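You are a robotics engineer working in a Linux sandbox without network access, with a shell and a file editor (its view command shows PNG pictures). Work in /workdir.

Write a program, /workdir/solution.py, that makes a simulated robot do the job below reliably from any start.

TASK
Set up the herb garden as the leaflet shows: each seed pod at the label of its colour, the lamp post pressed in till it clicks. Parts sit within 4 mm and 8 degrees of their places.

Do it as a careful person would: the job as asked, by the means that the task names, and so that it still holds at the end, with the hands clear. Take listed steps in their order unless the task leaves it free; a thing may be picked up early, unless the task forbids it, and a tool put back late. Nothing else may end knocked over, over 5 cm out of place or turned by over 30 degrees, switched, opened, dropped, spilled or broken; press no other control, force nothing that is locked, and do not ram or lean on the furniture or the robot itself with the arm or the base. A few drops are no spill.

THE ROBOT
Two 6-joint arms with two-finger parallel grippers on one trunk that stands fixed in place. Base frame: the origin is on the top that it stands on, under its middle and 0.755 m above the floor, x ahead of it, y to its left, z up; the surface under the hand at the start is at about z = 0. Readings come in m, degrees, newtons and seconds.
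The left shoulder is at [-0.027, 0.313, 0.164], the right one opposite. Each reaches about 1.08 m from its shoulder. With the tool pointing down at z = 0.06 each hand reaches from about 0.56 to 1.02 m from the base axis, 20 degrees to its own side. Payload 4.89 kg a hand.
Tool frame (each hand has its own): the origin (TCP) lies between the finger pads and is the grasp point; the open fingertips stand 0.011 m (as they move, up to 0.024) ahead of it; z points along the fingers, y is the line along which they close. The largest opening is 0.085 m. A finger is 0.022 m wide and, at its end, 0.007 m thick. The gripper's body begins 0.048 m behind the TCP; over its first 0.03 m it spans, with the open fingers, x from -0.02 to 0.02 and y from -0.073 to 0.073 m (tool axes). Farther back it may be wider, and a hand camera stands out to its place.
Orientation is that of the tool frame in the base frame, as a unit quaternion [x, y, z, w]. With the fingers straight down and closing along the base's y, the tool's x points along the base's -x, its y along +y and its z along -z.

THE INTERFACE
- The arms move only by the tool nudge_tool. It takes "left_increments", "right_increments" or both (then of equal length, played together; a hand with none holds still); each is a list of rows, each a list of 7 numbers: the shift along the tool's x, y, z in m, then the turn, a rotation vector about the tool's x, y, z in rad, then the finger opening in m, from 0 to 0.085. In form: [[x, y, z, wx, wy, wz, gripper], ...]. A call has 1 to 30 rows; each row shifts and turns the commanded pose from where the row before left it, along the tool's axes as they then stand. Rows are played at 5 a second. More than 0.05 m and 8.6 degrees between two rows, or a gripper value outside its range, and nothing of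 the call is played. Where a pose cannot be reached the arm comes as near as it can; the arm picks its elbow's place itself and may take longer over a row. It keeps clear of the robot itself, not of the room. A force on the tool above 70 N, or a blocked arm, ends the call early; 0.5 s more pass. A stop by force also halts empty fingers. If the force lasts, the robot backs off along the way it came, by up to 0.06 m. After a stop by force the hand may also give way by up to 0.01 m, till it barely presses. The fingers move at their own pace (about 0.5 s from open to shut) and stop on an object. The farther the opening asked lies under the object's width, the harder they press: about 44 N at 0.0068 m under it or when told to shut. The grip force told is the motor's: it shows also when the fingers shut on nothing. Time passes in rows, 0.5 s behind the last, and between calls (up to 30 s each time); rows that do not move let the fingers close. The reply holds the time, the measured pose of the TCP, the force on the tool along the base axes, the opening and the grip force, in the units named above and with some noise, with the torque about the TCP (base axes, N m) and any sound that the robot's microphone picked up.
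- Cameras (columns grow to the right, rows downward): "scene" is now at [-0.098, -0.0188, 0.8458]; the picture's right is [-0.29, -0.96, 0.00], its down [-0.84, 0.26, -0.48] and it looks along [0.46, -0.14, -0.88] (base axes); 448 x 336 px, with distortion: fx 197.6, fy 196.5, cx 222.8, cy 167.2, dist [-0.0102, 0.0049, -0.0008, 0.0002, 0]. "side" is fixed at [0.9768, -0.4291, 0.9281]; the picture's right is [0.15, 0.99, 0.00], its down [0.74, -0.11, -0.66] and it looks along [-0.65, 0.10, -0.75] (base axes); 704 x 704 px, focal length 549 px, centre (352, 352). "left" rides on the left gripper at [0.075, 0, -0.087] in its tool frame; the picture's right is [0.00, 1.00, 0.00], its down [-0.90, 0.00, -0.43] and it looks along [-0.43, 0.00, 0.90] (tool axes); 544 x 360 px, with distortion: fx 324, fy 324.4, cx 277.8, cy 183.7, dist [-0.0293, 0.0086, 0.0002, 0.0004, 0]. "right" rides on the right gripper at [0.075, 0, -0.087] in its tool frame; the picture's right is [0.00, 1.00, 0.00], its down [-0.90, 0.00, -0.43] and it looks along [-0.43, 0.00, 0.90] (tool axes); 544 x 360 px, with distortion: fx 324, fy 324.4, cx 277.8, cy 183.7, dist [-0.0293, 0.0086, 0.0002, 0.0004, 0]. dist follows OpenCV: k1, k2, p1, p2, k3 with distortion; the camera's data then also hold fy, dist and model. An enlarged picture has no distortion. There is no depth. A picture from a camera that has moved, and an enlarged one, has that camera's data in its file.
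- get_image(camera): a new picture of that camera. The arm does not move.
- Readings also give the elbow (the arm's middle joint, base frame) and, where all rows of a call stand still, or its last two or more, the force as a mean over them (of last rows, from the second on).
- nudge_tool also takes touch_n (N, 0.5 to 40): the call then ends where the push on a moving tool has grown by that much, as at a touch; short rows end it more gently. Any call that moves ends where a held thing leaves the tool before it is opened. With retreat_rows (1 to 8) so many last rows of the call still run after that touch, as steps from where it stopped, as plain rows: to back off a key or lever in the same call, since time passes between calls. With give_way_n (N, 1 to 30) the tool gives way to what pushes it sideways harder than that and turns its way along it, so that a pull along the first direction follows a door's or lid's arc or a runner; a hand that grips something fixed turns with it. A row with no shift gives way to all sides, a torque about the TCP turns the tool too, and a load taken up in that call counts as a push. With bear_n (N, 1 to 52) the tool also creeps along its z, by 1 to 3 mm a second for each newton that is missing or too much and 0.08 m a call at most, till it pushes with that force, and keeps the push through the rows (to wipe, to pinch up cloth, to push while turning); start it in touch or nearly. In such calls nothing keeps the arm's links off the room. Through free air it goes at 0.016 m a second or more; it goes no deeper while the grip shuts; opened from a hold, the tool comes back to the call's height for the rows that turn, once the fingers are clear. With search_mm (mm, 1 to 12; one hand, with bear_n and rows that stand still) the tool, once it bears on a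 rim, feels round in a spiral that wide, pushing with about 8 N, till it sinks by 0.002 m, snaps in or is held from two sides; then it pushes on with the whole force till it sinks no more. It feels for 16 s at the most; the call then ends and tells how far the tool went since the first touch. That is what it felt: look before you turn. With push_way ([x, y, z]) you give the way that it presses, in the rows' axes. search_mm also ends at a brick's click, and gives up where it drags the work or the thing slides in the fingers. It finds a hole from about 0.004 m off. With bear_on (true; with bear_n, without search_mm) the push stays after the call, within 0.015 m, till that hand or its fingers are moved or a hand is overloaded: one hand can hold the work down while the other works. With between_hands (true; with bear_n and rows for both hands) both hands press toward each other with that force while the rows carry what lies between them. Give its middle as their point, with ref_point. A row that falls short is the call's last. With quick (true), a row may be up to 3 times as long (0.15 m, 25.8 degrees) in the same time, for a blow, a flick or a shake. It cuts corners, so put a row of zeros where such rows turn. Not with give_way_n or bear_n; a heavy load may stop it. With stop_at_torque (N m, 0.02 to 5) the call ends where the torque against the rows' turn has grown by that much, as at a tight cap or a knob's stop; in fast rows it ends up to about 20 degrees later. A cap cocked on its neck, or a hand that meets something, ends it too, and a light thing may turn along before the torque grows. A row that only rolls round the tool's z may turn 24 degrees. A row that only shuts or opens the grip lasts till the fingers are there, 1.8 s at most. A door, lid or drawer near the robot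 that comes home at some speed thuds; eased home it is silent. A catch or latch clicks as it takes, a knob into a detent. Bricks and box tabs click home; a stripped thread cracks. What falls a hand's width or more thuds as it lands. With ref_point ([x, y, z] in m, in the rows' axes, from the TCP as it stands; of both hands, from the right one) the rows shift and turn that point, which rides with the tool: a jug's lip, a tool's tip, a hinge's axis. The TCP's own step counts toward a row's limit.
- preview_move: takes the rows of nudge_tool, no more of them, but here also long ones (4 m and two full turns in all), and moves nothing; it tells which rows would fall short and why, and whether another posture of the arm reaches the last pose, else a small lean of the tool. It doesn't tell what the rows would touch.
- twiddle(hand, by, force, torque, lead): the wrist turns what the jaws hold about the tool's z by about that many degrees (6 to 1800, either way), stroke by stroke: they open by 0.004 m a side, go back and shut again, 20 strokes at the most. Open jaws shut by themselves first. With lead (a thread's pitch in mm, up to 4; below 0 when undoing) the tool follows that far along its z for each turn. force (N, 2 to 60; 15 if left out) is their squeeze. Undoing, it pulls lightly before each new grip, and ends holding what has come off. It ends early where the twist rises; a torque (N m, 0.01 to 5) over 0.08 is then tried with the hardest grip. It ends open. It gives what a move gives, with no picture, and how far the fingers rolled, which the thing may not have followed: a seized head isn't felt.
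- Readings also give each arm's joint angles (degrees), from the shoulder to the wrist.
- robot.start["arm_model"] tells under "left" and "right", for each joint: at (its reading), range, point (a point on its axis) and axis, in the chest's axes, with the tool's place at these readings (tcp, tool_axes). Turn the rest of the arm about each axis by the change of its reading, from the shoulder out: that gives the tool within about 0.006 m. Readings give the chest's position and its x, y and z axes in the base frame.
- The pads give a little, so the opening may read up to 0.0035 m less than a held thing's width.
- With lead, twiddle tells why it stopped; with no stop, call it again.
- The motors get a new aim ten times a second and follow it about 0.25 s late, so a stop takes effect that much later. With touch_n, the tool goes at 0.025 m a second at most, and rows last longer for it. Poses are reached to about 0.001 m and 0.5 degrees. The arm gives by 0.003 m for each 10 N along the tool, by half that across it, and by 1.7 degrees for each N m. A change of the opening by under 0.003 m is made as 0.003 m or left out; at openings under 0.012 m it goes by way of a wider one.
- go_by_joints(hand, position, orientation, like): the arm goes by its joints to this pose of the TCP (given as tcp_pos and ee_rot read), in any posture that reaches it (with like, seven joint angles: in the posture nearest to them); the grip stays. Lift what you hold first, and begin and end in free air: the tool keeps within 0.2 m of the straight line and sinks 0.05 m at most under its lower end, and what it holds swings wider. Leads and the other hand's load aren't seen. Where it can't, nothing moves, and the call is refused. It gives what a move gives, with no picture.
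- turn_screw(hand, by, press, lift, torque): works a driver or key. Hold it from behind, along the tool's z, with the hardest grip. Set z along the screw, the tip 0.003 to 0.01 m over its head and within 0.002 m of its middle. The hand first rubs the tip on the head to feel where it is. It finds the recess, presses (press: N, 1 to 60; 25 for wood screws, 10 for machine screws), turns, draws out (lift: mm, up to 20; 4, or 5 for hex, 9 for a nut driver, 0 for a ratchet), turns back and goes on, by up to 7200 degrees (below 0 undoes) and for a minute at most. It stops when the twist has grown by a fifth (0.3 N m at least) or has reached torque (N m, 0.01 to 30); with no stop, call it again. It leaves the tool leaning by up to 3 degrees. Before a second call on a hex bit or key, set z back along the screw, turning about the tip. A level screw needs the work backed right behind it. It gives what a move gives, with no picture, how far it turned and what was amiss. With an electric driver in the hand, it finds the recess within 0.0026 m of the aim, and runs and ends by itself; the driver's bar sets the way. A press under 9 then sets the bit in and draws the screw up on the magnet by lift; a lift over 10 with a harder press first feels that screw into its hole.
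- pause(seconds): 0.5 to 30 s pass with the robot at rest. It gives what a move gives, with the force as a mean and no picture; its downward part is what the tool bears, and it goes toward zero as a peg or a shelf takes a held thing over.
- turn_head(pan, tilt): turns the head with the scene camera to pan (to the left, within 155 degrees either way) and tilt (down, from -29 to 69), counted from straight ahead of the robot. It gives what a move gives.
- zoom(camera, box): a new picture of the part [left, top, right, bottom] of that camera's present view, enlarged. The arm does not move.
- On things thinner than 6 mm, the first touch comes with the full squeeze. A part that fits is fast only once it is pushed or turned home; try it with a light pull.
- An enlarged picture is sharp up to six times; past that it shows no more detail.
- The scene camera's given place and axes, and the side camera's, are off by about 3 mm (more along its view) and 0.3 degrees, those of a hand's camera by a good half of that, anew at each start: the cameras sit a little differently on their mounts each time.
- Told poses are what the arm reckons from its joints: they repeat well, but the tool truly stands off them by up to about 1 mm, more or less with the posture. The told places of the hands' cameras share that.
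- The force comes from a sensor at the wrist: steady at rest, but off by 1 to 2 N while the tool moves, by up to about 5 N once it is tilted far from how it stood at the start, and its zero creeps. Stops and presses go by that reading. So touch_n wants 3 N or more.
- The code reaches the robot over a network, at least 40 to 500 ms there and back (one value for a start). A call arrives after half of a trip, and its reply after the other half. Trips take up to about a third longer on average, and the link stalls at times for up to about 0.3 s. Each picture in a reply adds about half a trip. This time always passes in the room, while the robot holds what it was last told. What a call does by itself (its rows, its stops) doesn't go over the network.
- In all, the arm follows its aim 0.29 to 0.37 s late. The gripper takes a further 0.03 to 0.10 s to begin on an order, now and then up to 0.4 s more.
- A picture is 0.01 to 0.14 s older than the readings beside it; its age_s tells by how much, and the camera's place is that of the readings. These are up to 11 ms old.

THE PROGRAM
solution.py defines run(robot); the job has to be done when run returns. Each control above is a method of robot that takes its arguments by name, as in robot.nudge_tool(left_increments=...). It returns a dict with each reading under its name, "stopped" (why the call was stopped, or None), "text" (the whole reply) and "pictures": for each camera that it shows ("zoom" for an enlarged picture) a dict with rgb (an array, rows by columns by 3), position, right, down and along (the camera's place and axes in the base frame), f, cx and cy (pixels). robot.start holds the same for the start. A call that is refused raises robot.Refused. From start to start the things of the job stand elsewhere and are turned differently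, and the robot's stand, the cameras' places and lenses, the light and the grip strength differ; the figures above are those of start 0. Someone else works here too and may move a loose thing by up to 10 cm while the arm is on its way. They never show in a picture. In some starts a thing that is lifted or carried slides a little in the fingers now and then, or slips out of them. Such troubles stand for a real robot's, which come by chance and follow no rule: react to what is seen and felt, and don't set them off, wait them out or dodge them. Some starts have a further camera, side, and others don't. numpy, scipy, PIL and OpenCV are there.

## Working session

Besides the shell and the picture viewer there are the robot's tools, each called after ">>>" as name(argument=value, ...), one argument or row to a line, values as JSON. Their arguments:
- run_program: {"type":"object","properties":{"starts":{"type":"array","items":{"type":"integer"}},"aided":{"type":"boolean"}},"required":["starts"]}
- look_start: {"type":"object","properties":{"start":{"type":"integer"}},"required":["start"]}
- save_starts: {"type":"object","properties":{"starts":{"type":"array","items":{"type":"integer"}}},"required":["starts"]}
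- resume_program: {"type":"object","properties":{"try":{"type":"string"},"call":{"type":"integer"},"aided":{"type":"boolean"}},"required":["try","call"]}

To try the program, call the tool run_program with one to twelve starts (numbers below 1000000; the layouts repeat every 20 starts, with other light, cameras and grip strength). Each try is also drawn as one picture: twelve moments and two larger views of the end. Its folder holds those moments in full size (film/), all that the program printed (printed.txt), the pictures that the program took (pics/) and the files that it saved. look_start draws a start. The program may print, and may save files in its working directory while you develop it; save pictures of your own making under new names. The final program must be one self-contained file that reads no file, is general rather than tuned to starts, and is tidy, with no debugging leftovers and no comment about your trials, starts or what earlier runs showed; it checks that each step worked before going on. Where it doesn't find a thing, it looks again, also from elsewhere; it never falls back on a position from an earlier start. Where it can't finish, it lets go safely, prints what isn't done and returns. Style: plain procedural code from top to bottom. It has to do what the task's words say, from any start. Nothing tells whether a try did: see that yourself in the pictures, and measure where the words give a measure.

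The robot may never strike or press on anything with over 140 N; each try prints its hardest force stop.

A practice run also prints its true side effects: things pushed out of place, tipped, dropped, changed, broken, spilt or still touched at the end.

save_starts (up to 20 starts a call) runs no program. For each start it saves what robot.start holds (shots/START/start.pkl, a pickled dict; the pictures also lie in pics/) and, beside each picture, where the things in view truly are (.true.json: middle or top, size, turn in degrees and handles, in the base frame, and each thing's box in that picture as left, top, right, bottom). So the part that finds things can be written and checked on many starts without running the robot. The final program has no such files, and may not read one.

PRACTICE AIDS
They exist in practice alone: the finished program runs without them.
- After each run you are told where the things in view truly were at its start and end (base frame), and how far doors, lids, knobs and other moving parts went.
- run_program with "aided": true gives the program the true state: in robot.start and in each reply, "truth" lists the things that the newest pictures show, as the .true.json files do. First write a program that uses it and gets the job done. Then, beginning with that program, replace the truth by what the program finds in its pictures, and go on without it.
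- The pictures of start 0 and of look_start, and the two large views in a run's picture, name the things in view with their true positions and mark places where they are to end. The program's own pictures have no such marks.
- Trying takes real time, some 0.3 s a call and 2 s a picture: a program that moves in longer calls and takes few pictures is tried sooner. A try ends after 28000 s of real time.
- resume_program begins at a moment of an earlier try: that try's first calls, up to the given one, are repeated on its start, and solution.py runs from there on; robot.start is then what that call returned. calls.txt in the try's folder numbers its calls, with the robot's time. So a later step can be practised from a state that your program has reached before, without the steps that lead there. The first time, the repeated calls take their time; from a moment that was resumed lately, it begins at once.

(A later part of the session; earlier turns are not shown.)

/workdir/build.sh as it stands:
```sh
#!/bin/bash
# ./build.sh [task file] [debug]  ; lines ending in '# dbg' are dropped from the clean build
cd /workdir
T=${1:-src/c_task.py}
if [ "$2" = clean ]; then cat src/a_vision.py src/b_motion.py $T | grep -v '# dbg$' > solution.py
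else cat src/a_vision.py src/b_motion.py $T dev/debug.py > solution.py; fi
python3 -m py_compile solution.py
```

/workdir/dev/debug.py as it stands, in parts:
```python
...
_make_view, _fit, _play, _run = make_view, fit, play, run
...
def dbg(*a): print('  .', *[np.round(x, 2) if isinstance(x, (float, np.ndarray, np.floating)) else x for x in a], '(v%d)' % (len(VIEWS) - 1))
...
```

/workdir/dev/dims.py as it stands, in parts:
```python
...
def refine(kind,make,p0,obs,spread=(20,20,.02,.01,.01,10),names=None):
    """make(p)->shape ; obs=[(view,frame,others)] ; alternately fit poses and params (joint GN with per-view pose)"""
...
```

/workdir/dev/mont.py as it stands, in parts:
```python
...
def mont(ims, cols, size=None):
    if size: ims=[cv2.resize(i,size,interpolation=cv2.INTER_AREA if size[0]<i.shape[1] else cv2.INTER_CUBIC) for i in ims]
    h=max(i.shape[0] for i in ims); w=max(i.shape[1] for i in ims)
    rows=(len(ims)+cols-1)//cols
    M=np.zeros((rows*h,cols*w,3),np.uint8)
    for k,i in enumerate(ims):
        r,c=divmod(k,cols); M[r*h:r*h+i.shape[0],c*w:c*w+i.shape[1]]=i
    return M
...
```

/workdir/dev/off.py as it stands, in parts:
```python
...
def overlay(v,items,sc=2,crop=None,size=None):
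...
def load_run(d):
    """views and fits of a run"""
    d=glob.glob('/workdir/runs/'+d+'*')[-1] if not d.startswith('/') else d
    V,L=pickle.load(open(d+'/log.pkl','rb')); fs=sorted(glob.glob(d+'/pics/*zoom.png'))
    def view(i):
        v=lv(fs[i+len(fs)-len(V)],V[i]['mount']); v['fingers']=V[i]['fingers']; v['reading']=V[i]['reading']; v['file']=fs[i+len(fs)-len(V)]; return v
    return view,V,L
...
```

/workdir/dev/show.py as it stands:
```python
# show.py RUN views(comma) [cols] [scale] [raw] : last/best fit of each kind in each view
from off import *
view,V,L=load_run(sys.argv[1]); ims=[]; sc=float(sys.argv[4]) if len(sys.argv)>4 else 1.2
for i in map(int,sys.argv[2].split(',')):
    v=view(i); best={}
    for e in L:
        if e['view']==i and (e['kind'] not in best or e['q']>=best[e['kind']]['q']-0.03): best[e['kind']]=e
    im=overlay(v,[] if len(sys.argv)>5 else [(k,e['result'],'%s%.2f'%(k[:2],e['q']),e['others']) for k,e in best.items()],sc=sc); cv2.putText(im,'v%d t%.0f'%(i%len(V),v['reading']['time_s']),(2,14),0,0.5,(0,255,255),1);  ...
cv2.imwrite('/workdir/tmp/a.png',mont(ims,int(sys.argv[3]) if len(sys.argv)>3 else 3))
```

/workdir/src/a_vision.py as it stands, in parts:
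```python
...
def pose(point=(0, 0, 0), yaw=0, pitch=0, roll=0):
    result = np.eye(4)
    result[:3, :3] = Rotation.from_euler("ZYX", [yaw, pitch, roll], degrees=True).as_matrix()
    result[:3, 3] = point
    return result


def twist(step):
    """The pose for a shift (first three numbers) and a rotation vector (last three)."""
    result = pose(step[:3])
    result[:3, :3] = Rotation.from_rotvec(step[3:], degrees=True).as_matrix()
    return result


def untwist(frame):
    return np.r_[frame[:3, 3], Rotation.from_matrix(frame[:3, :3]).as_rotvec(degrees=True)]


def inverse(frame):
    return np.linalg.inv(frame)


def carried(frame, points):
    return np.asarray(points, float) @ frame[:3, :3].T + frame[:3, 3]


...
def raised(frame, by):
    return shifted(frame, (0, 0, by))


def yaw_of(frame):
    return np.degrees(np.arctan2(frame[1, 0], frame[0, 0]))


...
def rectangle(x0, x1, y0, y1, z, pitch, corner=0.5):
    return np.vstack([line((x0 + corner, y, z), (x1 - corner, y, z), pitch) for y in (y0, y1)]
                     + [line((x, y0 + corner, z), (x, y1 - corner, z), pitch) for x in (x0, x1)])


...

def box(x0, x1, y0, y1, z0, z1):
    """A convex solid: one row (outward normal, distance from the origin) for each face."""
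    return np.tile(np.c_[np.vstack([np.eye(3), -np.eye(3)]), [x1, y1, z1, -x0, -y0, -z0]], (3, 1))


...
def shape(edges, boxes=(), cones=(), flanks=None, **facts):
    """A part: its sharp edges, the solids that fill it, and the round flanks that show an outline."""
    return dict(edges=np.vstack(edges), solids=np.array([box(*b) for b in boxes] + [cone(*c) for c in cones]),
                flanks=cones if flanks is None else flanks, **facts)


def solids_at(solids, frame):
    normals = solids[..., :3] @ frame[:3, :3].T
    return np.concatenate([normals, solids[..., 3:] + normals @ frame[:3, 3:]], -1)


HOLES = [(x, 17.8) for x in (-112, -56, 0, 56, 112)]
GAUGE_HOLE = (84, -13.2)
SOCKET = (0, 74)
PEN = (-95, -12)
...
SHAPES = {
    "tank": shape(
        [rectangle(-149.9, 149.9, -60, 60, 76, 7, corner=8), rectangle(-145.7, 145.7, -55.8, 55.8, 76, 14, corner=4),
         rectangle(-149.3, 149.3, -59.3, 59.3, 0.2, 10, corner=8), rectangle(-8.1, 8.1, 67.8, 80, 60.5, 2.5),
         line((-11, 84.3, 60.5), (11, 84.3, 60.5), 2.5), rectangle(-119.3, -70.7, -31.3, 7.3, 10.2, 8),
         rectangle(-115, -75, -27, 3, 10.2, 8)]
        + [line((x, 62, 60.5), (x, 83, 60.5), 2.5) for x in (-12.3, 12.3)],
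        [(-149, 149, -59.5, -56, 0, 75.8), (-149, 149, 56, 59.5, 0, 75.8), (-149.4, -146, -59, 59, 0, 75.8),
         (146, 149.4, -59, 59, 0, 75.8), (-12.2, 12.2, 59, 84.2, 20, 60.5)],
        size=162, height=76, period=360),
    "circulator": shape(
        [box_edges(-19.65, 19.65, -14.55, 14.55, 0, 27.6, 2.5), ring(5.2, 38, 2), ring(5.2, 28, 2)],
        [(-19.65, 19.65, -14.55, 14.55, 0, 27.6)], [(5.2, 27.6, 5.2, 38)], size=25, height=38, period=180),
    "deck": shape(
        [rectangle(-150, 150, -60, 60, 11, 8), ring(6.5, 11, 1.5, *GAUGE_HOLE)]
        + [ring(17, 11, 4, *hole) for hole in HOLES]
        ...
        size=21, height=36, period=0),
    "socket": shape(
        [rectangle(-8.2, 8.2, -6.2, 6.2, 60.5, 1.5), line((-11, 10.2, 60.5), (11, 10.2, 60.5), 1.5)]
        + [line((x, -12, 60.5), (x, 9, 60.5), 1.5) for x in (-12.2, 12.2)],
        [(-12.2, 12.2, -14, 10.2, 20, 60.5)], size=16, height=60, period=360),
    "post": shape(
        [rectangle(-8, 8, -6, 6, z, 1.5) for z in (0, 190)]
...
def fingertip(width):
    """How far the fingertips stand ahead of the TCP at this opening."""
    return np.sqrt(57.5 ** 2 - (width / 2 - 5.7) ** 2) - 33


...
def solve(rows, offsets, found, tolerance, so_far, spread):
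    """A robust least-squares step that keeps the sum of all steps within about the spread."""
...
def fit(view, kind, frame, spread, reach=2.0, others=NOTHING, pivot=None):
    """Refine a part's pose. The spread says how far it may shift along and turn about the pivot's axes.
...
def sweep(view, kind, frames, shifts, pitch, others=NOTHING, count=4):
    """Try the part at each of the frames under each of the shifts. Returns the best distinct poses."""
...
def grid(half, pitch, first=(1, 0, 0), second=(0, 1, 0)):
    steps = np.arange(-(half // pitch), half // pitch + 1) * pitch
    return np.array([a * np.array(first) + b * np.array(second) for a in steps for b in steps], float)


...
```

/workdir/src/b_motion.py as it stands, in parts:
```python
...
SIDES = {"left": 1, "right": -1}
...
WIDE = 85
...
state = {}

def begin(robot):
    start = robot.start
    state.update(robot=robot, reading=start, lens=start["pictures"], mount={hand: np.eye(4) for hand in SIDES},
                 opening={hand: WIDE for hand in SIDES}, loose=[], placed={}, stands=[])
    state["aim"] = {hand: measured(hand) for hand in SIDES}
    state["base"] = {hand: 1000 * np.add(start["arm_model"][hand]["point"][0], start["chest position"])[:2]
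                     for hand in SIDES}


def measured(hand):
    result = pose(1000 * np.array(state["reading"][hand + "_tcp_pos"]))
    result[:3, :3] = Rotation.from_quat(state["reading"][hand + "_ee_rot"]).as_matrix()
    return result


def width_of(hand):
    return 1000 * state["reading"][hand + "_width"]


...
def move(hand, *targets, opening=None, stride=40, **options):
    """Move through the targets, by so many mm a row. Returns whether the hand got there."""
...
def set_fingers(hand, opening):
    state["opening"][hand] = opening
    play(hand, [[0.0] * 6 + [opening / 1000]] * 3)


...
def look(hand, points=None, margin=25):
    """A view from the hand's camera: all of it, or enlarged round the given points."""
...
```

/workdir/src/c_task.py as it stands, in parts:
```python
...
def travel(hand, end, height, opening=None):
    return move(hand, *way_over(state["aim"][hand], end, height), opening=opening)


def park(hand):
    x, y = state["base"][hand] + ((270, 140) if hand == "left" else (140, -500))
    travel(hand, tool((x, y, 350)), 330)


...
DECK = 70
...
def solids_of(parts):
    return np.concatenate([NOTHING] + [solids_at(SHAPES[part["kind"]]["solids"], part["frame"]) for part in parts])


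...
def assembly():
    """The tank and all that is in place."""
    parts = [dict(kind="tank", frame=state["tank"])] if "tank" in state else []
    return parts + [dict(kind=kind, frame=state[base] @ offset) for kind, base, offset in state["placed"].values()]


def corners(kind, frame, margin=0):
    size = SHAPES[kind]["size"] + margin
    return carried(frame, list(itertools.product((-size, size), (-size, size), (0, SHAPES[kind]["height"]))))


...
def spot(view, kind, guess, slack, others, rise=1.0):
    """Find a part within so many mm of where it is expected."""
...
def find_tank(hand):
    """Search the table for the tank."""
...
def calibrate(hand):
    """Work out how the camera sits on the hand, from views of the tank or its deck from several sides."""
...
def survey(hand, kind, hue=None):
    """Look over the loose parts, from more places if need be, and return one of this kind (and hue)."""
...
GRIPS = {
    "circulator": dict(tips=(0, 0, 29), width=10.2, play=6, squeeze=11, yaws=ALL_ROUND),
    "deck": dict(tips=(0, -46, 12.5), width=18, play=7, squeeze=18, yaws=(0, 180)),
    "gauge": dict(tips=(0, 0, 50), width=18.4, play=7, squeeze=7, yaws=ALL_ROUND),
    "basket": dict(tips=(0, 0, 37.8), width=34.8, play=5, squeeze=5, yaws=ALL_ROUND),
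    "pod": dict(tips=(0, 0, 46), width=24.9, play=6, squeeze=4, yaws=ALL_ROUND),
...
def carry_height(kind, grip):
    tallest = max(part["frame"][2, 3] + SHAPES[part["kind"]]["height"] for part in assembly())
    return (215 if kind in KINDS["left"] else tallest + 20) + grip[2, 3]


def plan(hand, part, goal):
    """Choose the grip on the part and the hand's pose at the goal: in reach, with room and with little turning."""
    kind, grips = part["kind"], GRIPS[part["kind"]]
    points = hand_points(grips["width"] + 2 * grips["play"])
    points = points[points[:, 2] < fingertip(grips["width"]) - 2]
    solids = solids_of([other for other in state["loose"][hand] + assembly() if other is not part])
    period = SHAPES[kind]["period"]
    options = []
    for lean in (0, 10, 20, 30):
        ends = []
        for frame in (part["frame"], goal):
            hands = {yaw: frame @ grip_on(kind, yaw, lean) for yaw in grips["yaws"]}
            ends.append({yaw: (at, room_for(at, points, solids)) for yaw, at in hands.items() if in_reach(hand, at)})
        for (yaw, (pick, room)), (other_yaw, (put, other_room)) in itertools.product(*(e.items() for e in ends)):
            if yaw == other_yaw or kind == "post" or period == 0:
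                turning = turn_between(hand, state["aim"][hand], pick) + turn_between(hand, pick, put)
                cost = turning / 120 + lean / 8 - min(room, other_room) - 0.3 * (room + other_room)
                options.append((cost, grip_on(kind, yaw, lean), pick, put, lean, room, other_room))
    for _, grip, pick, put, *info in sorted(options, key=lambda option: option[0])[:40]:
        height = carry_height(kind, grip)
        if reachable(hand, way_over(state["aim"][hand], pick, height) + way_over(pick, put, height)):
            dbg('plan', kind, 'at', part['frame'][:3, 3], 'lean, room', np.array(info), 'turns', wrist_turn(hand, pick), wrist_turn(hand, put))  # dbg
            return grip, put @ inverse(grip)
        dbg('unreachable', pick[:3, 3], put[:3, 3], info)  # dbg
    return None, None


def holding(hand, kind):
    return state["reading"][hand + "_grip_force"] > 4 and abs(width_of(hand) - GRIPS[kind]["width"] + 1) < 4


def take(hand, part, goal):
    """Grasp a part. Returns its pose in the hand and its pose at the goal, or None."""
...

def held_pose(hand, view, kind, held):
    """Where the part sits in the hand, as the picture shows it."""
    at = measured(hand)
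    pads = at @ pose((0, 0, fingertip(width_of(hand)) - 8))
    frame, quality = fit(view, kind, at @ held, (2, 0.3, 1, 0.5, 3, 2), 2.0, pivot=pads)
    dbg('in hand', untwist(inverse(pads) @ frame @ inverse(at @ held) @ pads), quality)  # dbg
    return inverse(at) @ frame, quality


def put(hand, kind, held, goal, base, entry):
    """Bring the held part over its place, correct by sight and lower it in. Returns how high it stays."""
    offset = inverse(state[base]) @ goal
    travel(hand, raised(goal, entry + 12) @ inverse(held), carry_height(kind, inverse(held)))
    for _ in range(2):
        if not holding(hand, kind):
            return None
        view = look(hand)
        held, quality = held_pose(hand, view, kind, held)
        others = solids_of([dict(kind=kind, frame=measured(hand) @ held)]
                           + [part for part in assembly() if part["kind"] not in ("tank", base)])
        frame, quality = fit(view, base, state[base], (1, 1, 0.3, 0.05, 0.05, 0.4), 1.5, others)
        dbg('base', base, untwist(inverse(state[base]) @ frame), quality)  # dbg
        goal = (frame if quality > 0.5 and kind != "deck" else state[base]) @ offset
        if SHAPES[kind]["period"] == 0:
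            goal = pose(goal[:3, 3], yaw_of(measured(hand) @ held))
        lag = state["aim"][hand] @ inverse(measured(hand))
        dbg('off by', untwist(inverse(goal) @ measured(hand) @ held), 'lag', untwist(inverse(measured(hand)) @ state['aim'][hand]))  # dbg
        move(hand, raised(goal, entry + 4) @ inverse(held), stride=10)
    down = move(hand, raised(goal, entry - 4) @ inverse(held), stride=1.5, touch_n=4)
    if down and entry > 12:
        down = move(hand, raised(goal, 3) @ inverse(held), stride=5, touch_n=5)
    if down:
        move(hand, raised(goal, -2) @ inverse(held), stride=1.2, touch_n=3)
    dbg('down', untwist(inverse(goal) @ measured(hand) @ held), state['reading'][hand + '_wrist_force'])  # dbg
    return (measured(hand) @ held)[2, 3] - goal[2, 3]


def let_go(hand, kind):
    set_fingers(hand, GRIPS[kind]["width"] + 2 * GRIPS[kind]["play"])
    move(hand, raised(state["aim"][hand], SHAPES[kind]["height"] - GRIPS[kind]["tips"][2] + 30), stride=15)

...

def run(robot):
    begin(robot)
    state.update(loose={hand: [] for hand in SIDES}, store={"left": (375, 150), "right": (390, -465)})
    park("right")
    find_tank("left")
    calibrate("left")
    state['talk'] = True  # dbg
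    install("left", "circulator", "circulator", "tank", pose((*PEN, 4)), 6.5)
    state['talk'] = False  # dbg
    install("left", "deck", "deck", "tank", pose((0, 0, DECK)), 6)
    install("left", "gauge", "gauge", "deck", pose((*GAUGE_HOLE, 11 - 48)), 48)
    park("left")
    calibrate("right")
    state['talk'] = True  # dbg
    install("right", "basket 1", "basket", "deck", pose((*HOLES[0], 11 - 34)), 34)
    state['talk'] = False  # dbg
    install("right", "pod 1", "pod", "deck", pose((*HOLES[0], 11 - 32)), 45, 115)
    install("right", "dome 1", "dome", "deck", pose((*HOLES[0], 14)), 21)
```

>>> run_program(
  starts=[0],
)

```text
start 0: the program ran to its end; ended at 101 s after 60 calls; force stops 0; side effects: none; picture: runs/011_start0/film.png
truly, at the start (base frame, m): herb garden tank middle [0.334, -0.156, 0.038], turned -88.0 degrees; water circulator middle [0.25, 0.067, 0.025], turned 0.0 degrees; planting deck middle [0.375, 0.231, 0.019], turned -180.0 degrees; water gauge middle [0.315, 0.067, 0.039], turned -90.0 degrees; net basket middle [0.247, -0.38, 0.03], turned -90.0 degrees; sprouting dome middle [0.247, -0.55, 0.024], turned -90.0 degrees; net basket middle [0.311, -0.38, 0.03], turned -90.0 degrees; sprouting dome middle [0.311, -0.55, 0.024], turned -90.0 degrees; net basket middle [0.375, -0.38, 0.03], turned -90.0 degrees; sprouting dome middle [0.375, -0.55, 0.024], turned -90.0 degrees; net basket middle [0.439, -0.38, 0.03], turned -90.0 degrees; sprouting dome middle [0.439, -0.55, 0.024], turned -90.0 degrees; net basket middle [0.503, -0.38, 0.03], turned -90.0 degrees; sprouting dome middle [0.503, -0.55, 0.024], turned -90.0 degrees; green seed pod middle [0.439, -0.465, 0.034], turned -90.0 degrees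; yellow seed pod middle [0.247, -0.465, 0.034], turned -90.0 degrees
truly, at the end (base frame, m): herb garden tank middle [0.334, -0.156, 0.038], turned -88.0 degrees; water circulator middle [0.25, 0.067, 0.025], turned 0.0 degrees; planting deck middle [0.375, 0.231, 0.019], turned -180.0 degrees; water gauge middle [0.315, 0.067, 0.039], turned -90.0 degrees; net basket middle [0.247, -0.38, 0.03], turned -90.0 degrees; sprouting dome middle [0.247, -0.55, 0.024], turned -90.0 degrees; net basket middle [0.311, -0.38, 0.03], turned -90.0 degrees; sprouting dome middle [0.311, -0.55, 0.024], turned -90.0 degrees; net basket middle [0.375, -0.38, 0.03], turned -90.0 degrees; sprouting dome middle [0.375, -0.55, 0.024], turned -90.0 degrees; net basket middle [0.439, -0.38, 0.03], turned -90.0 degrees; sprouting dome middle [0.439, -0.55, 0.024], turned -90.0 degrees; net basket middle [0.503, -0.38, 0.03], turned -90.0 degrees; sprouting dome middle [0.503, -0.55, 0.024], turned -90.0 degrees; green seed pod middle [0.439, -0.465, 0.034], turned -90.0 degrees; yellow seed pod middle [0.247, -0.465, 0.034], turned -90.0 degrees
  . cal view [0.04 1.12 0.46 0.16 0.15 0.06] 0.9 (v1)
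  . cal view [ 4.09  0.91  0.59  0.19 -0.06  0.11] 0.93 (v2)
  . cal view [ 0.66  1.46 -0.1   0.07  0.02  0.07] 0.87 (v3)
  . cal view [ 1.48 -1.68  0.18 -0.03  0.06  0.01] 0.95 (v4)
  . cal left [-0.89 -0.13 -0.29 -0.03 -0.19 -0.09  0.03 -2.36  0.53  0.   -0.01  0.15] 0.19 (v4)
END cpu 3 views 21
```

```bash
cd /workdir/dev && python3 show.py 011_start0 5,7,9,11,13,15,16,17,18,19,20 4 0.85 raw
```

```text
(no output)
```

View /workdir/tmp/a.png

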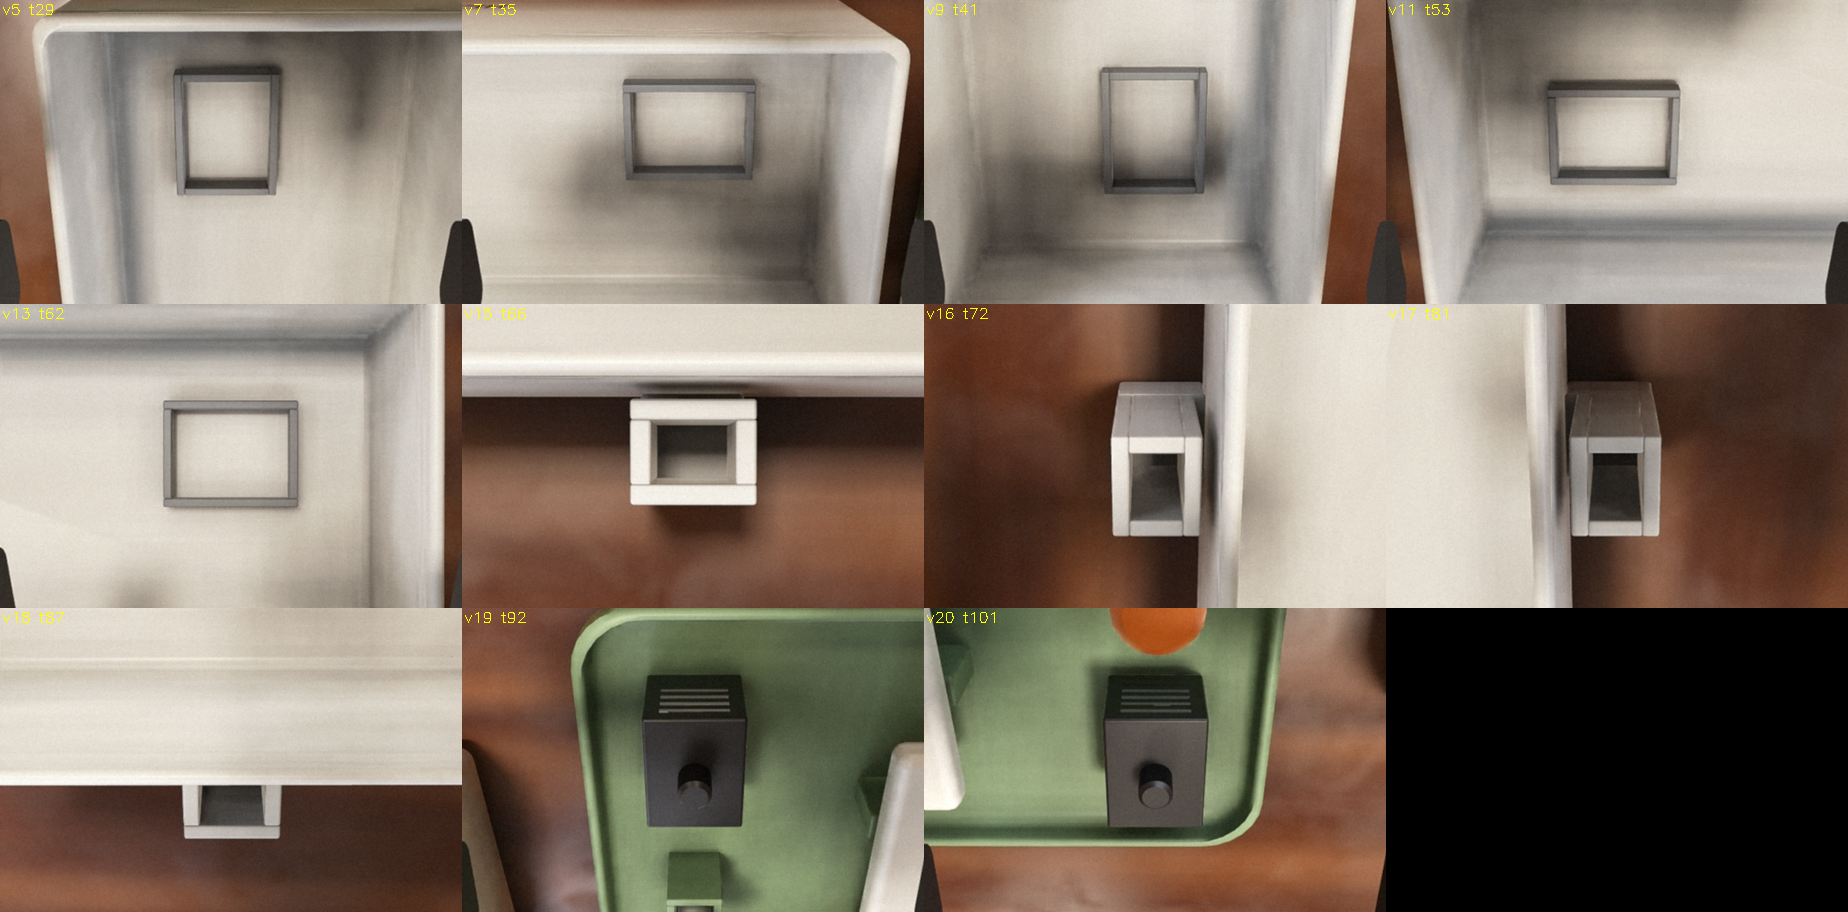

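```bash
cd /workdir/dev && cat > t8.py <<'EOF'
from dims import *
view,V,L=load_run('011_start0')
def tube(ox,oy,nx,ny,z0,z1,pitch,inner_bottom=True):
    e=[rectangle(-a,a,-b,b,z1,pitch,1) for a,b in((ox,oy),(nx,ny))]+[rectangle(-ox,ox,-oy,oy,z0,pitch,1)]+[rectangle(-nx,nx,-ny,ny,z0,pitch,1)]*inner_bottom
    return shape(e,[(-ox,ox,-oy,-ny,z0,z1),(-ox,ox,ny,oy,z0,z1),(-ox,-nx,-oy,oy,z0,z1),(nx,ox,-oy,oy,z0,z1)],size=30,height=z1,period=180)
T=pose((322.4,-156.7,0.3),-88.3); oth=solids_at(SHAPES['tank']['solids'][:4],T)
def rays(fr,vs,z):
    A=np.zeros((3,3));b=np.zeros(3)
    for f,v in zip(fr,vs):
        p=carried(f,(0,0,z)); d=p-v['eye'][:3,3]; d/=np.linalg.norm(d); M=np.eye(3)-np.outer(d,d); A+=M; b+=M@p
    return carried(inverse(T),np.linalg.solve(A,b))
vs=[view(i) for i in (5,7,9,11,13)]
for z1 in (12,14,15):
  fr=refine('pen',lambda p:tube(p[0],p[1],p[2],p[3],p[4],z1,1.5),[23.7,18.7,20.7,15.7,z1-9],[(v,T@pose((-95.5,-12,0)),oth) for v in vs]); print(z1,rays(fr,vs,z1))
print(np.array([untwist(inverse(T)@f)[[0,1,2,5]] for f in fr]))
ims=[overlay(v,[('pen',f,'',oth)],sc=3,crop=20,size=450) for v,f in zip(vs[:2],fr)]
vs=[view(i) for i in (15,16,17)]
for z0 in(20,):
  fr=refine('socket',lambda p:tube(p[0],p[1],p[2],p[3],p[4],60.5,1,False),[12.2,10.2,8.2,6.2,z0],[(v,T@pose((0,74,0)),oth) for v in vs]); print(rays(fr,vs,60.5))
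print(np.array([untwist(inverse(T)@f)[[0,1,2,5]] for f in fr]))
ims+=[overlay(v,[('socket',f,'',oth)],sc=3,crop=40,size=450) for v,f in zip(vs[:2],fr)]
for i in (6,8,10,12,14):
    f,q=fit(view(i),'tank',T,(2,2,.1,.01,.01,1),1.5); print(untwist(inverse(T)@f)[[0,1,2,5]],q)
cv2.imwrite('/workdir/tmp/a.png',mont(ims,4))
EOF
python3 t8.py
```

```text
pen params [24.   19.06 21.18 15.71  4.17] +- [0.02 0.02 0.02 0.02 0.08] q [0.58 0.82 0.84 0.62 0.8 ]
12 [-95.53 -11.7   12.11]
pen params [23.85 18.79 21.07 15.85  6.21] +- [0.02 0.01 0.02 0.02 0.07] q [0.77 0.91 0.83 0.83 0.74]
14 [-95.1  -12.37  15.8 ]
pen params [23.74 18.67 20.98 15.76  7.18] +- [0.02 0.02 0.02 0.02 0.07] q [0.7  0.91 0.83 0.83 0.74]
15 [-95.11 -12.23  15.83]
[[-94.8  -12.18  -0.    -0.42]
 [-95.04 -12.06  -0.01   0.03]
 [-95.45 -12.18  -0.01   0.46]
 [-95.15 -12.69   0.01  -0.07]
 [-95.1  -12.09   0.02  -0.01]]
socket params [12.25 10.28  8.37  6.45 19.71] +- [0.02 0.02 0.03 0.02 0.21] q [0.99 0.98 0.91]
[-0.24 73.82 59.64]
[[-0.26 73.94  0.03  0.09]
 [ 0.09 73.8  -0.   -0.12]
 [-0.56 73.71 -0.01  0.31]]
[-0.45 -0.62 -0.04 -0.21] 0.6370370370370371
[ 0.05 -0.14 -0.04  0.05] 0.5496688741721855
[-0.43 -0.89 -0.07 -0.21] 0.5142857142857142
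[-0.41 -0.19 -0.09  0.06] 0.653179190751445
[-0.11 -0.33 -0.01 -0.07] 0.7304347826086957
```

View /workdir/tmp/a.png

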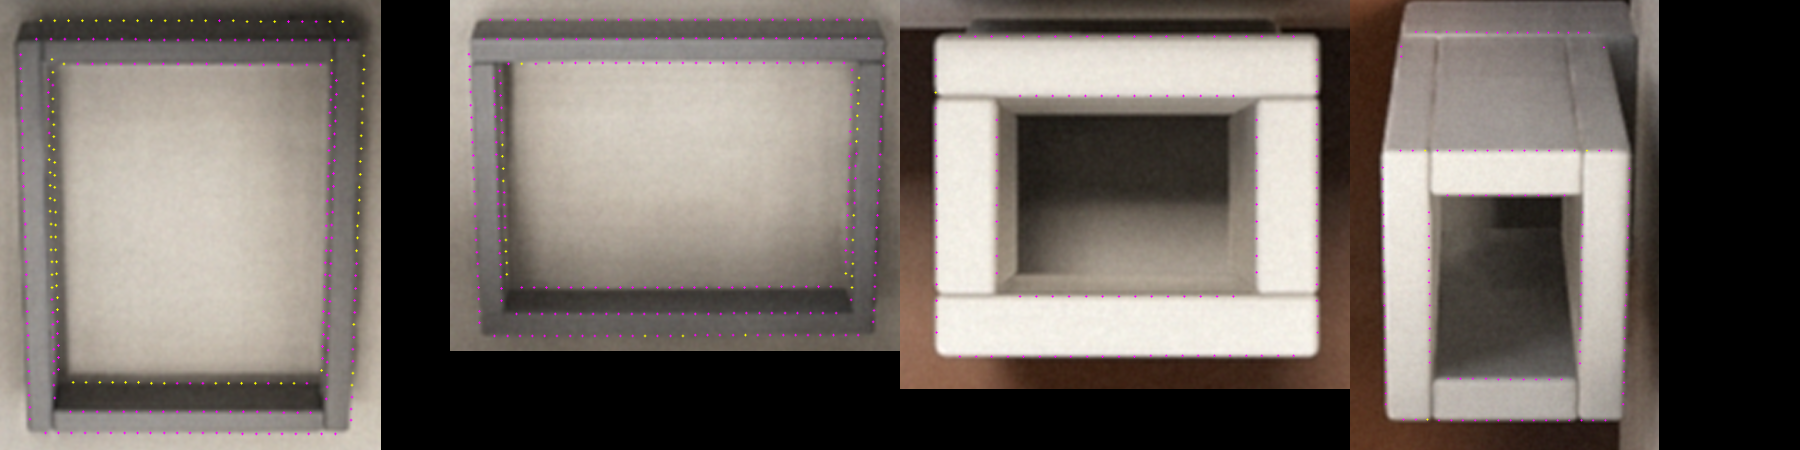

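```bash
cd /workdir && python3 - <<'EOF'
s=open('src/a_vision.py').read()
old=s[s.index('    "tank": shape('):s.index('    "circulator": shape(')]
new='''    "tank": shape(
        [rectangle(-150.2, 150.2, -60.15, 60.15, 74.5, 6, corner=8),
         rectangle(-146.1, 146.1, -56.1, 56.1, 74.5, 14, corner=4),
         rectangle(-149.3, 149.3, -59.3, 59.3, 0.3, 10, corner=8),
         tube_edges(12.25, 10.25, 8.3, 6.3, 60, 2.5, *SOCKET), tube_edges(24.1, 19.1, 20.6, 15.6, 15, 9, *PEN)],
        [*tube_walls(149.8, 59.8, 146.1, 56.1, 0, 74.5), (-12.2, 12.2, 59, 84.2, 10, 60)],
        size=162, height=76, period=360),
    "pen": shape(
        [tube_edges(23.75, 18.75, 21, 15.8, z, 1.5) for z in (7, 15)], tube_walls(23.75, 18.75, 21, 15.8, 7, 15),
        size=30, height=15, period=180),
    "socket": shape(
        [tube_edges(12.25, 10.25, 8.35, 6.4, 60, 1)], [(-12.2, 12.2, -10.2, 10.2, 10, 60)],
        size=16, height=60, period=180),
'''
s=s.replace(old,new)
old=s[s.index('    "socket": shape(\n        [rectangle'):s.index('    "post": shape(')]
s=s.replace(old,'')
s=s.replace('''def box(x0, x1''','''def tube_edges(outer_x, outer_y, inner_x, inner_y, z, pitch, x=0, y=0):
    return np.vstack([rectangle(x - half_x, x + half_x, y - half_y, y + half_y, z, pitch, corner=1)
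                      for half_x, half_y in ((outer_x, outer_y), (inner_x, inner_y))])


def tube_walls(outer_x, outer_y, inner_x, inner_y, z0, z1):
    return [(-outer_x, outer_x, -outer_y, -inner_y, z0, z1), (-outer_x, outer_x, inner_y, outer_y, z0, z1),
            (-outer_x, -inner_x, -outer_y, outer_y, z0, z1), (inner_x, outer_x, -outer_y, outer_y, z0, z1)]


def box(x0, x1''')
open('src/a_vision.py','w').write(s)

s=open('src/c_task.py').read()
s=s[:s.index('def held_pose')]+'''def held_pose(hand, view, kind, held):
    """Where the part sits in the hand, as the picture shows it: it may have slid or turned between the pads."""
    at = measured(hand)
    pads, guess = at @ pose((0, 0, fingertip(width_of(hand)) - 8)), at @ held
    step = np.degrees(1.3 / max(SHAPES[kind]["size"], SHAPES[kind]["height"]))
    spins = np.arange(-15, 16, 2.5) if kind == "circulator" else [0]
    starts = [pads @ twist((0, 0, 0, 0, swing, spin)) @ inverse(pads) @ guess
              for swing in np.arange(-(14 // step), 14 // step + 1) * step for spin in spins]
    rough = sweep(view, kind, starts, grid(8, 1, at[:3, 0], at[:3, 2]), 1, view["fingers"], 3)
    spread = (2, 0.3, 1, 0.3, 3, 3 if kind == "circulator" else 0.5)
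    fits = [fit(view, kind, frame, spread, 1.5, pivot=pads) for frame in [guess] + rough]
    frame, quality = max(fits, key=lambda hit: hit[1] + 0.05 * (hit is fits[0]))
    dbg('in hand', untwist(inverse(pads) @ frame @ inverse(guess) @ pads), np.array([f[1] for f in fits]))  # dbg
    return inverse(at) @ frame, quality


def lower(hand, held, goal, stages):
    """Lower the held part along the goal's axis, making up for the arm's errors on the way.
    Each stage is a height, the mm for each row, and the push that stops it. Returns whether all ran."""
    trim = np.zeros(6)
    for height, stride, touch in stages:
        wanted = raised(goal, height)
        if not move(hand, wanted @ twist(trim) @ inverse(held), stride=stride, touch_n=touch):
            return False
        error = untwist(inverse(wanted) @ measured(hand) @ held)
        dbg('  at', height, error, state['reading'][hand + '_wrist_force'])  # dbg
        trim -= 0.8 * np.clip(error, -1, 1) * (1, 1, 0.5, 1, 1, 1)
    return True


def put(hand, kind, held, goal, base, entry):
    """Bring the held part over its place, correct by sight and lower it in. Returns how high it stays."""
    offset = inverse(state[base]) @ goal
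    height = carry_height(kind, inverse(held))
    above = goal @ pose((0, 110 * (kind == "deck"), 0)) @ inverse(held)
    travel(hand, raised(above, height - above[2, 3]), height)
    if not holding(hand, kind):
        return None
    view = look(hand)
    held, quality = held_pose(hand, view, kind, held)
    fixed = [part for part in assembly() if part["kind"] not in ("tank", base)]
    frame, quality = spot(view, base, state[base], 8, solids_of([dict(kind=kind, frame=measured(hand) @ held)] + fixed))
    dbg('base', base, untwist(inverse(state[base]) @ frame), quality)  # dbg
    state[base] = frame
    goal = state[base] @ offset
    if SHAPES[kind]["period"] == 0:
        goal = pose(goal[:3, 3], yaw_of(measured(hand) @ held))
    travel(hand, raised(goal, entry + 8) @ inverse(held), height)
    mark, place = MARKS[kind]
    view = look(hand, corners(kind, raised(goal, entry), 12))
    held, quality = held_pose(hand, view, kind, held)
    if mark:
        others = solids_of([dict(kind=kind, frame=measured(hand) @ held)] + fixed)
        guess = state[base] @ place
        if kind == "lamp":
            guess = assembly()[-1]["frame"]
        frame, quality = spot(view, mark, guess, 4, others, 0.3)
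        dbg('mark', mark, untwist(inverse(guess) @ frame), quality)  # dbg
        if quality > 0.45:
            goal = frame @ inverse(guess) @ goal
    lower(hand, held, goal, [(entry + 5, 3, 4), (entry + 2.5, 2, 4), (entry - 4, 1.3, 4)]
          + [(4, 5, 5)] * (entry > 12) + [(-3, 1.3, 3)])
    dbg('down', untwist(inverse(goal) @ measured(hand) @ held), state['reading'][hand + '_wrist_force'])  # dbg
    return (measured(hand) @ held)[2, 3] - goal[2, 3]


MARKS = {"circulator": ("pen", pose((*PEN, 0))), "deck": (None, None), "gauge": ("deck", pose()),
         "basket": ("deck", pose()), "pod": ("deck", pose()), "dome": ("deck", pose()),
         "post": ("socket", pose((*SOCKET, -DECK))), "lamp": ("post", pose())}


def let_go(hand, kind):
    set_fingers(hand, GRIPS[kind]["width"] + 2 * GRIPS[kind]["play"])
    move(hand, raised(state["aim"][hand], SHAPES[kind]["height"] - GRIPS[kind]["tips"][2] + 30), stride=15)


def install(hand, name, kind, base, offset, entry, hue=None):
    if name in state["placed"]: return  # dbg
    print(name)
    part = survey(hand, kind, hue)
    if part is None:
        raise RuntimeError(f"the {name} was not found")
    taken = take(hand, part, state[base] @ offset)
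    if taken is None:
        raise RuntimeError(f"the {name} could not be taken")
    height = put(hand, kind, *taken, base, entry)
    if height is None or height > 5:
        raise RuntimeError(f"the {name} did not go in")
    let_go(hand, kind)
    move(hand, raised(state["aim"][hand], 40), opening=WIDE)
    view = look(hand, corners(kind, state[base] @ offset, 20))
    frame, quality = spot(view, kind, state[base] @ offset, 5, solids_of(assembly()), 3)
    dbg('check', untwist(inverse(state[base] @ offset) @ frame), quality)  # dbg
    state["placed"][name] = kind, base, offset
    if kind == "deck":
        state["deck"] = frame
        state["placed"][name] = kind, "deck", pose()
    checkpoint(name)  # dbg


def run(robot):
    begin(robot)
    state.update(loose={hand: [] for hand in SIDES}, store={"left": (375, 150), "right": (390, -465)})
    restore()  # dbg
    if "gauge" not in state["placed"]:
        park("right")
        find_tank("left")
        calibrate("left")
        install("left", "circulator", "circulator", "tank", pose((*PEN, 7)), 8)
        install("left", "deck", "deck", "tank", pose((0, 0, DECK)), 6)
        install("left", "gauge", "gauge", "deck", pose((*GAUGE_HOLE, 11 - 48)), 48)
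    if "dome 1" not in state["placed"]:
        park("left")
        calibrate("right")
        install("right", "basket 1", "basket", "deck", pose((*HOLES[0], 11 - 34)), 34)
        install("right", "pod 1", "pod", "deck", pose((*HOLES[0], 11 - 32)), 45, 115)
        install("right", "dome 1", "dome", "deck", pose((*HOLES[0], 14)), 21)
'''
s=s.replace('''if yaw == other_yaw or kind == "post" or period == 0:''','''if period == 0 or (yaw - other_yaw) % period == 0:''')
open('src/c_task.py','w').write(s)

s=open('src/b_motion.py').read()
s=s.replace('''def begin(robot):
    start = robot.start
''','''def begin(robot):
    start = robot.start
    if RESUME: state.update(robot=robot, reading=robot.pause(seconds=0.5)); return  # dbg
''')
open('src/b_motion.py','w').write(s)

s=open('dev/debug.py').read()
s=s.replace("def run(robot):\n    try: _run(robot)","""RESUME = None
def checkpoint(name):
    d = {k: v for k, v in state.items() if k not in ('robot', 'reading')}
    d['lens'] = {h: dict(rgb=np.zeros(state['lens'][h]['rgb'].shape[:2] + (0,)), f=state['lens'][h]['f'], cx=state['lens'][h]['cx'], cy=state['lens'][h]['cy']) for h in SIDES}
    pickle.dump(d, open('cp_%s.pkl' % name.replace(' ', ''), 'wb')); print('  CP', name, 't=%.1f' % state['reading']['time_s'])
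def restore():
    if RESUME:
        import base64; state.update(pickle.loads(base64.b64decode(RESUME)))
def run(robot):
    try: _run(robot)""")
open('dev/debug.py','w').write(s)
EOF
cat > resume.sh <<'EOF'
#!/bin/bash
# ./resume.sh RUNDIR checkpoint [task] : build with embedded state and tell the call number
cd /workdir; ./build.sh $3
echo "RESUME = '$(base64 -w0 runs/$1/cp_$2.pkl)'" >> solution.py
grep "CP" runs/$1/printed.txt | tr -d ' ' | grep "CP$2t"
EOF
chmod +x resume.sh; ./build.sh; head -5 runs/011_start0/calls.txt | cut -c1-200
```

```text
1 2.2 s nudge_tool
2 2.3 s preview_move
3 4.1 s nudge_tool
4 4.3 s zoom
5 6.4 s preview_move
```

>>> run_program(
  starts=[0],
)

```text
start 0: the program crashed; ended at 139 s after 80 calls; force stops 0; side effects: garden gauge is still touched; picture: runs/012_start0/film.png
truly, at the start (base frame, m): herb garden tank middle [0.334, -0.156, 0.038], turned -88.0 degrees; water circulator middle [0.25, 0.067, 0.025], turned 0.0 degrees; planting deck middle [0.375, 0.231, 0.019], turned -180.0 degrees; water gauge middle [0.315, 0.067, 0.039], turned -90.0 degrees; net basket middle [0.247, -0.38, 0.03], turned -90.0 degrees; sprouting dome middle [0.247, -0.55, 0.024], turned -90.0 degrees; net basket middle [0.311, -0.38, 0.03], turned -90.0 degrees; sprouting dome middle [0.311, -0.55, 0.024], turned -90.0 degrees; net basket middle [0.375, -0.38, 0.03], turned -90.0 degrees; sprouting dome middle [0.375, -0.55, 0.024], turned -90.0 degrees; net basket middle [0.439, -0.38, 0.03], turned -90.0 degrees; sprouting dome middle [0.439, -0.55, 0.024], turned -90.0 degrees; net basket middle [0.503, -0.38, 0.03], turned -90.0 degrees; sprouting dome middle [0.503, -0.55, 0.024], turned -90.0 degrees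; green seed pod middle [0.439, -0.465, 0.034], turned -90.0 degrees; yellow seed pod middle [0.247, -0.465, 0.034], turned -90.0 degrees
truly, at the end (base frame, m): herb garden tank middle [0.334, -0.156, 0.038], turned -88.0 degrees; water circulator middle [0.307, -0.062, 0.027], turned -89.0 degrees; planting deck middle [0.321, -0.153, 0.086], turned -88.0 degrees; water gauge middle [0.309, -0.238, 0.081], turned -90.0 degrees; net basket middle [0.247, -0.38, 0.03], turned -90.0 degrees; sprouting dome middle [0.247, -0.55, 0.024], turned -90.0 degrees; net basket middle [0.311, -0.38, 0.03], turned -90.0 degrees; sprouting dome middle [0.311, -0.55, 0.024], turned -90.0 degrees; net basket middle [0.375, -0.38, 0.03], turned -90.0 degrees; sprouting dome middle [0.375, -0.55, 0.024], turned -90.0 degrees; net basket middle [0.439, -0.38, 0.03], turned -90.0 degrees; sprouting dome middle [0.439, -0.55, 0.024], turned -90.0 degrees; net basket middle [0.503, -0.38, 0.03], turned -90.0 degrees; sprouting dome middle [0.503, -0.55, 0.024], turned -90.0 degrees; green seed pod middle [0.439, -0.465, 0.034], turned -90.0 degrees; yellow seed pod middle [0.247, -0.465, 0.034], turned -90.0 degrees
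0.06 -0.01  0.03] 0.77 (v11)
  . pinned [375.24 231.66   6.04] 0.76 (v11)
  . grip 17.9 43.5 [-0.63 -0.68 -1.79 -0.17 -0.25  0.09] [-0.6, 1.0, 0.0] (v11)
  . in hand [ 0.01 -0.01  0.49 -0.06 -0.2   0.07] [0.74 0.74 0.74 0.74] (v12)
  . base tank [-3.29  0.21  0.09  0.    0.    0.03] 0.58 (v12)
  . in hand [-0.1   0.22 -0.02  0.03  0.02  0.04] [0.74 0.74 0.74 0.74] (v13)
  .   at 11 [ 1.06 -0.28 -0.24  0.15  0.11 -0.24] [0.3, 0.4, -2.1] (v13)
  .   at 8.5 [-0.15  0.8   0.09  0.07  0.2   0.25] [0.1, 0.8, -1.4] (v13)
  .   at 2 [ 0.15 -0.11  1.1   0.08  0.68 -0.07] [0.3, -0.4, 1.6] (v13)
    [left t=102] [ 276.2 -153.5  111.4] [0.7, 0.3, -1.4] stopped in row 4 (left hand): TOUCH
  . down [-0.77 -0.28  2.2   0.07  0.36  0.09] [0.7, 0.3, -1.4] (v13)
  . check [-0.35 -0.87  1.58  0.   -0.02 -0.06] 0.5 (v14)
  CP deck t=106.3
gauge
  . plan gauge at [316.    67.29   5.92] lean, room [0.   8.   4.97] turns 66.1 74.75 (v15)
  . hover gauge [315.31  67.23   6.81] moved [-0.69 -0.06  0.89 -0.01 -0.01 -0.01] 0.67 (v16)
  . pinned [315.65  67.4    6.  ] 0.68 (v16)
  . grip 18.6 36.2 [ 0.06 -1.25  3.9   0.65  0.19  0.09] [0.2, 1.0, 0.3] (v16)
  . in hand [-2.22  0.26  3.96  0.13  1.2  -0.04] [0.63 0.63 0.6  0.68] (v17)
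  . base deck [-0.39  0.49  0.65  0.01  0.04 -0.47] 0.61 (v17)
  . in hand [-0.72  0.26  0.88  0.17  0.18 -0.05] [0.87 0.78 0.78 0.83] (v18)
  . mark deck [-0.36 -0.42 -0.52 -0.02  0.14  0.55] 0.57 (v18)
  .   at 53 [ 0.12 -0.78 -0.07 -0.83 -0.   -0.48] [0.4, 0.6, -0.2] (v18)
  .   at 50.5 [ 0.44 -0.15  0.43 -0.37  0.06  0.1 ] [0.0, 1.1, -0.5] (v18)
  .   at 44 [-0.17 -0.15  0.35  0.14  0.01  0.11] [0.2, 0.8, -0.1] (v18)
    [left t=139] [ 308.3 -238.4  119.3] [0.6, 0.5, -0.2] stopped in row 10 (left hand): TOUCH
  . down [ 1.31 -0.07  9.48  0.16 -0.35  0.22] [0.6, 0.5, -0.2] (v18)
END cpu 21 views 19
Traceback (most recent call last):
  File "solution.py", line 1001, in run
    try: _run(robot)
         ~~~~^^^^^^^
  File "solution.py", line 964, in run
    install("left", "gauge", "gauge", "deck", pose((*GAUGE_HOLE, 11 - 48)), 48)
    ~~~~~~~^^^^^^^^^^^^^^^^^^^^^^^^^^^^^^^^^^^^^^^^^^^^^^^^^^^^^^^^^^^^^^^^^^^^
  File "solution.py", line 941, in install
    raise RuntimeError(f"the {name} did not go in")
RuntimeError: the gauge did not go in
```

```bash
cd /workdir/dev && sed -n 6,28p ../runs/012_start0/printed.txt | cut -c1-200; python3 show.py 012_start0 12,13,14,16,17,18 3 1.2
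```

```text
circulator
  . plan circulator at [250.69  67.71   6.37] lean, room [0 8 8] turns 132.39 50.11 (v5)
  . hover circulator [250.48  66.84   6.03] moved [-0.22 -0.87 -0.34 -0.   -0.01 -0.49] 0.88 (v6)
  . pinned [250.48  66.85   6.  ] 0.88 (v6)
  . grip 9.9 43.4 [ 0.34 -0.34 -0.1  -0.01  0.01  0.03] [0.4, 1.0, 0.0] (v6)
  . in hand [ 0.12  0.42  0.22 -0.16 -0.94 -0.19] [0.85 0.86 0.77 0.82] (v7)
  . base tank [-0.26 -0.24  0.01 -0.02 -0.02  0.03] 0.86 (v7)
  . in hand [-0.35 -0.14  0.23  0.08  1.06 -0.43] [0.82 0.82 0.8  0.83] (v8)
  . mark pen [-0.01 -0.29  0.09  0.02  0.   -0.23] 0.77 (v8)
  .   at 13 [ 0.98  0.15 -0.3  -0.13 -0.26  0.04] [0.1, 0.9, -0.4] (v8)
  .   at 10.5 [-0.46  0.5  -0.5   0.11  0.31  0.04] [-0.1, 0.5, -0.7] (v8)
  .   at 4 [-0.24 -0.02 -0.4  -0.13 -0.14  0.04] [-0.1, 0.6, -0.8] (v8)
    [left t=59] [306.3 -61.8  61.3] [0.2, 0.4, 0.4] stopped in row 5 (left hand): TOUCH
  . down [-0.24 -0.32  0.2  -0.13 -0.14  0.04] [0.2, 0.4, 0.4] (v8)
  . check [-0.37 -1.14  2.01 -0.01 -0.   -0.71] 0.67 (v9)
  CP circulator t=63.8
deck
  . plan deck at [376.15 231.03   6.26] lean, room [0 8 8] turns 1.41 148.58 (v10)
  . hover deck [375.13 231.72   6.57] moved [ 1.02 -0.69  0.31  0.06 -0.01  0.03] 0.77 (v11)
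  . pinned [375.24 231.66   6.04] 0.76 (v11)
  . grip 17.9 43.5 [-0.63 -0.68 -1.79 -0.17 -0.25  0.09] [-0.6, 1.0, 0.0] (v11)
  . in hand [ 0.01 -0.01  0.49 -0.06 -0.2   0.07] [0.74 0.74 0.74 0.74] (v12)
  . base tank [-3.29  0.21  0.09  0.    0.    0.03] 0.58 (v12)
```

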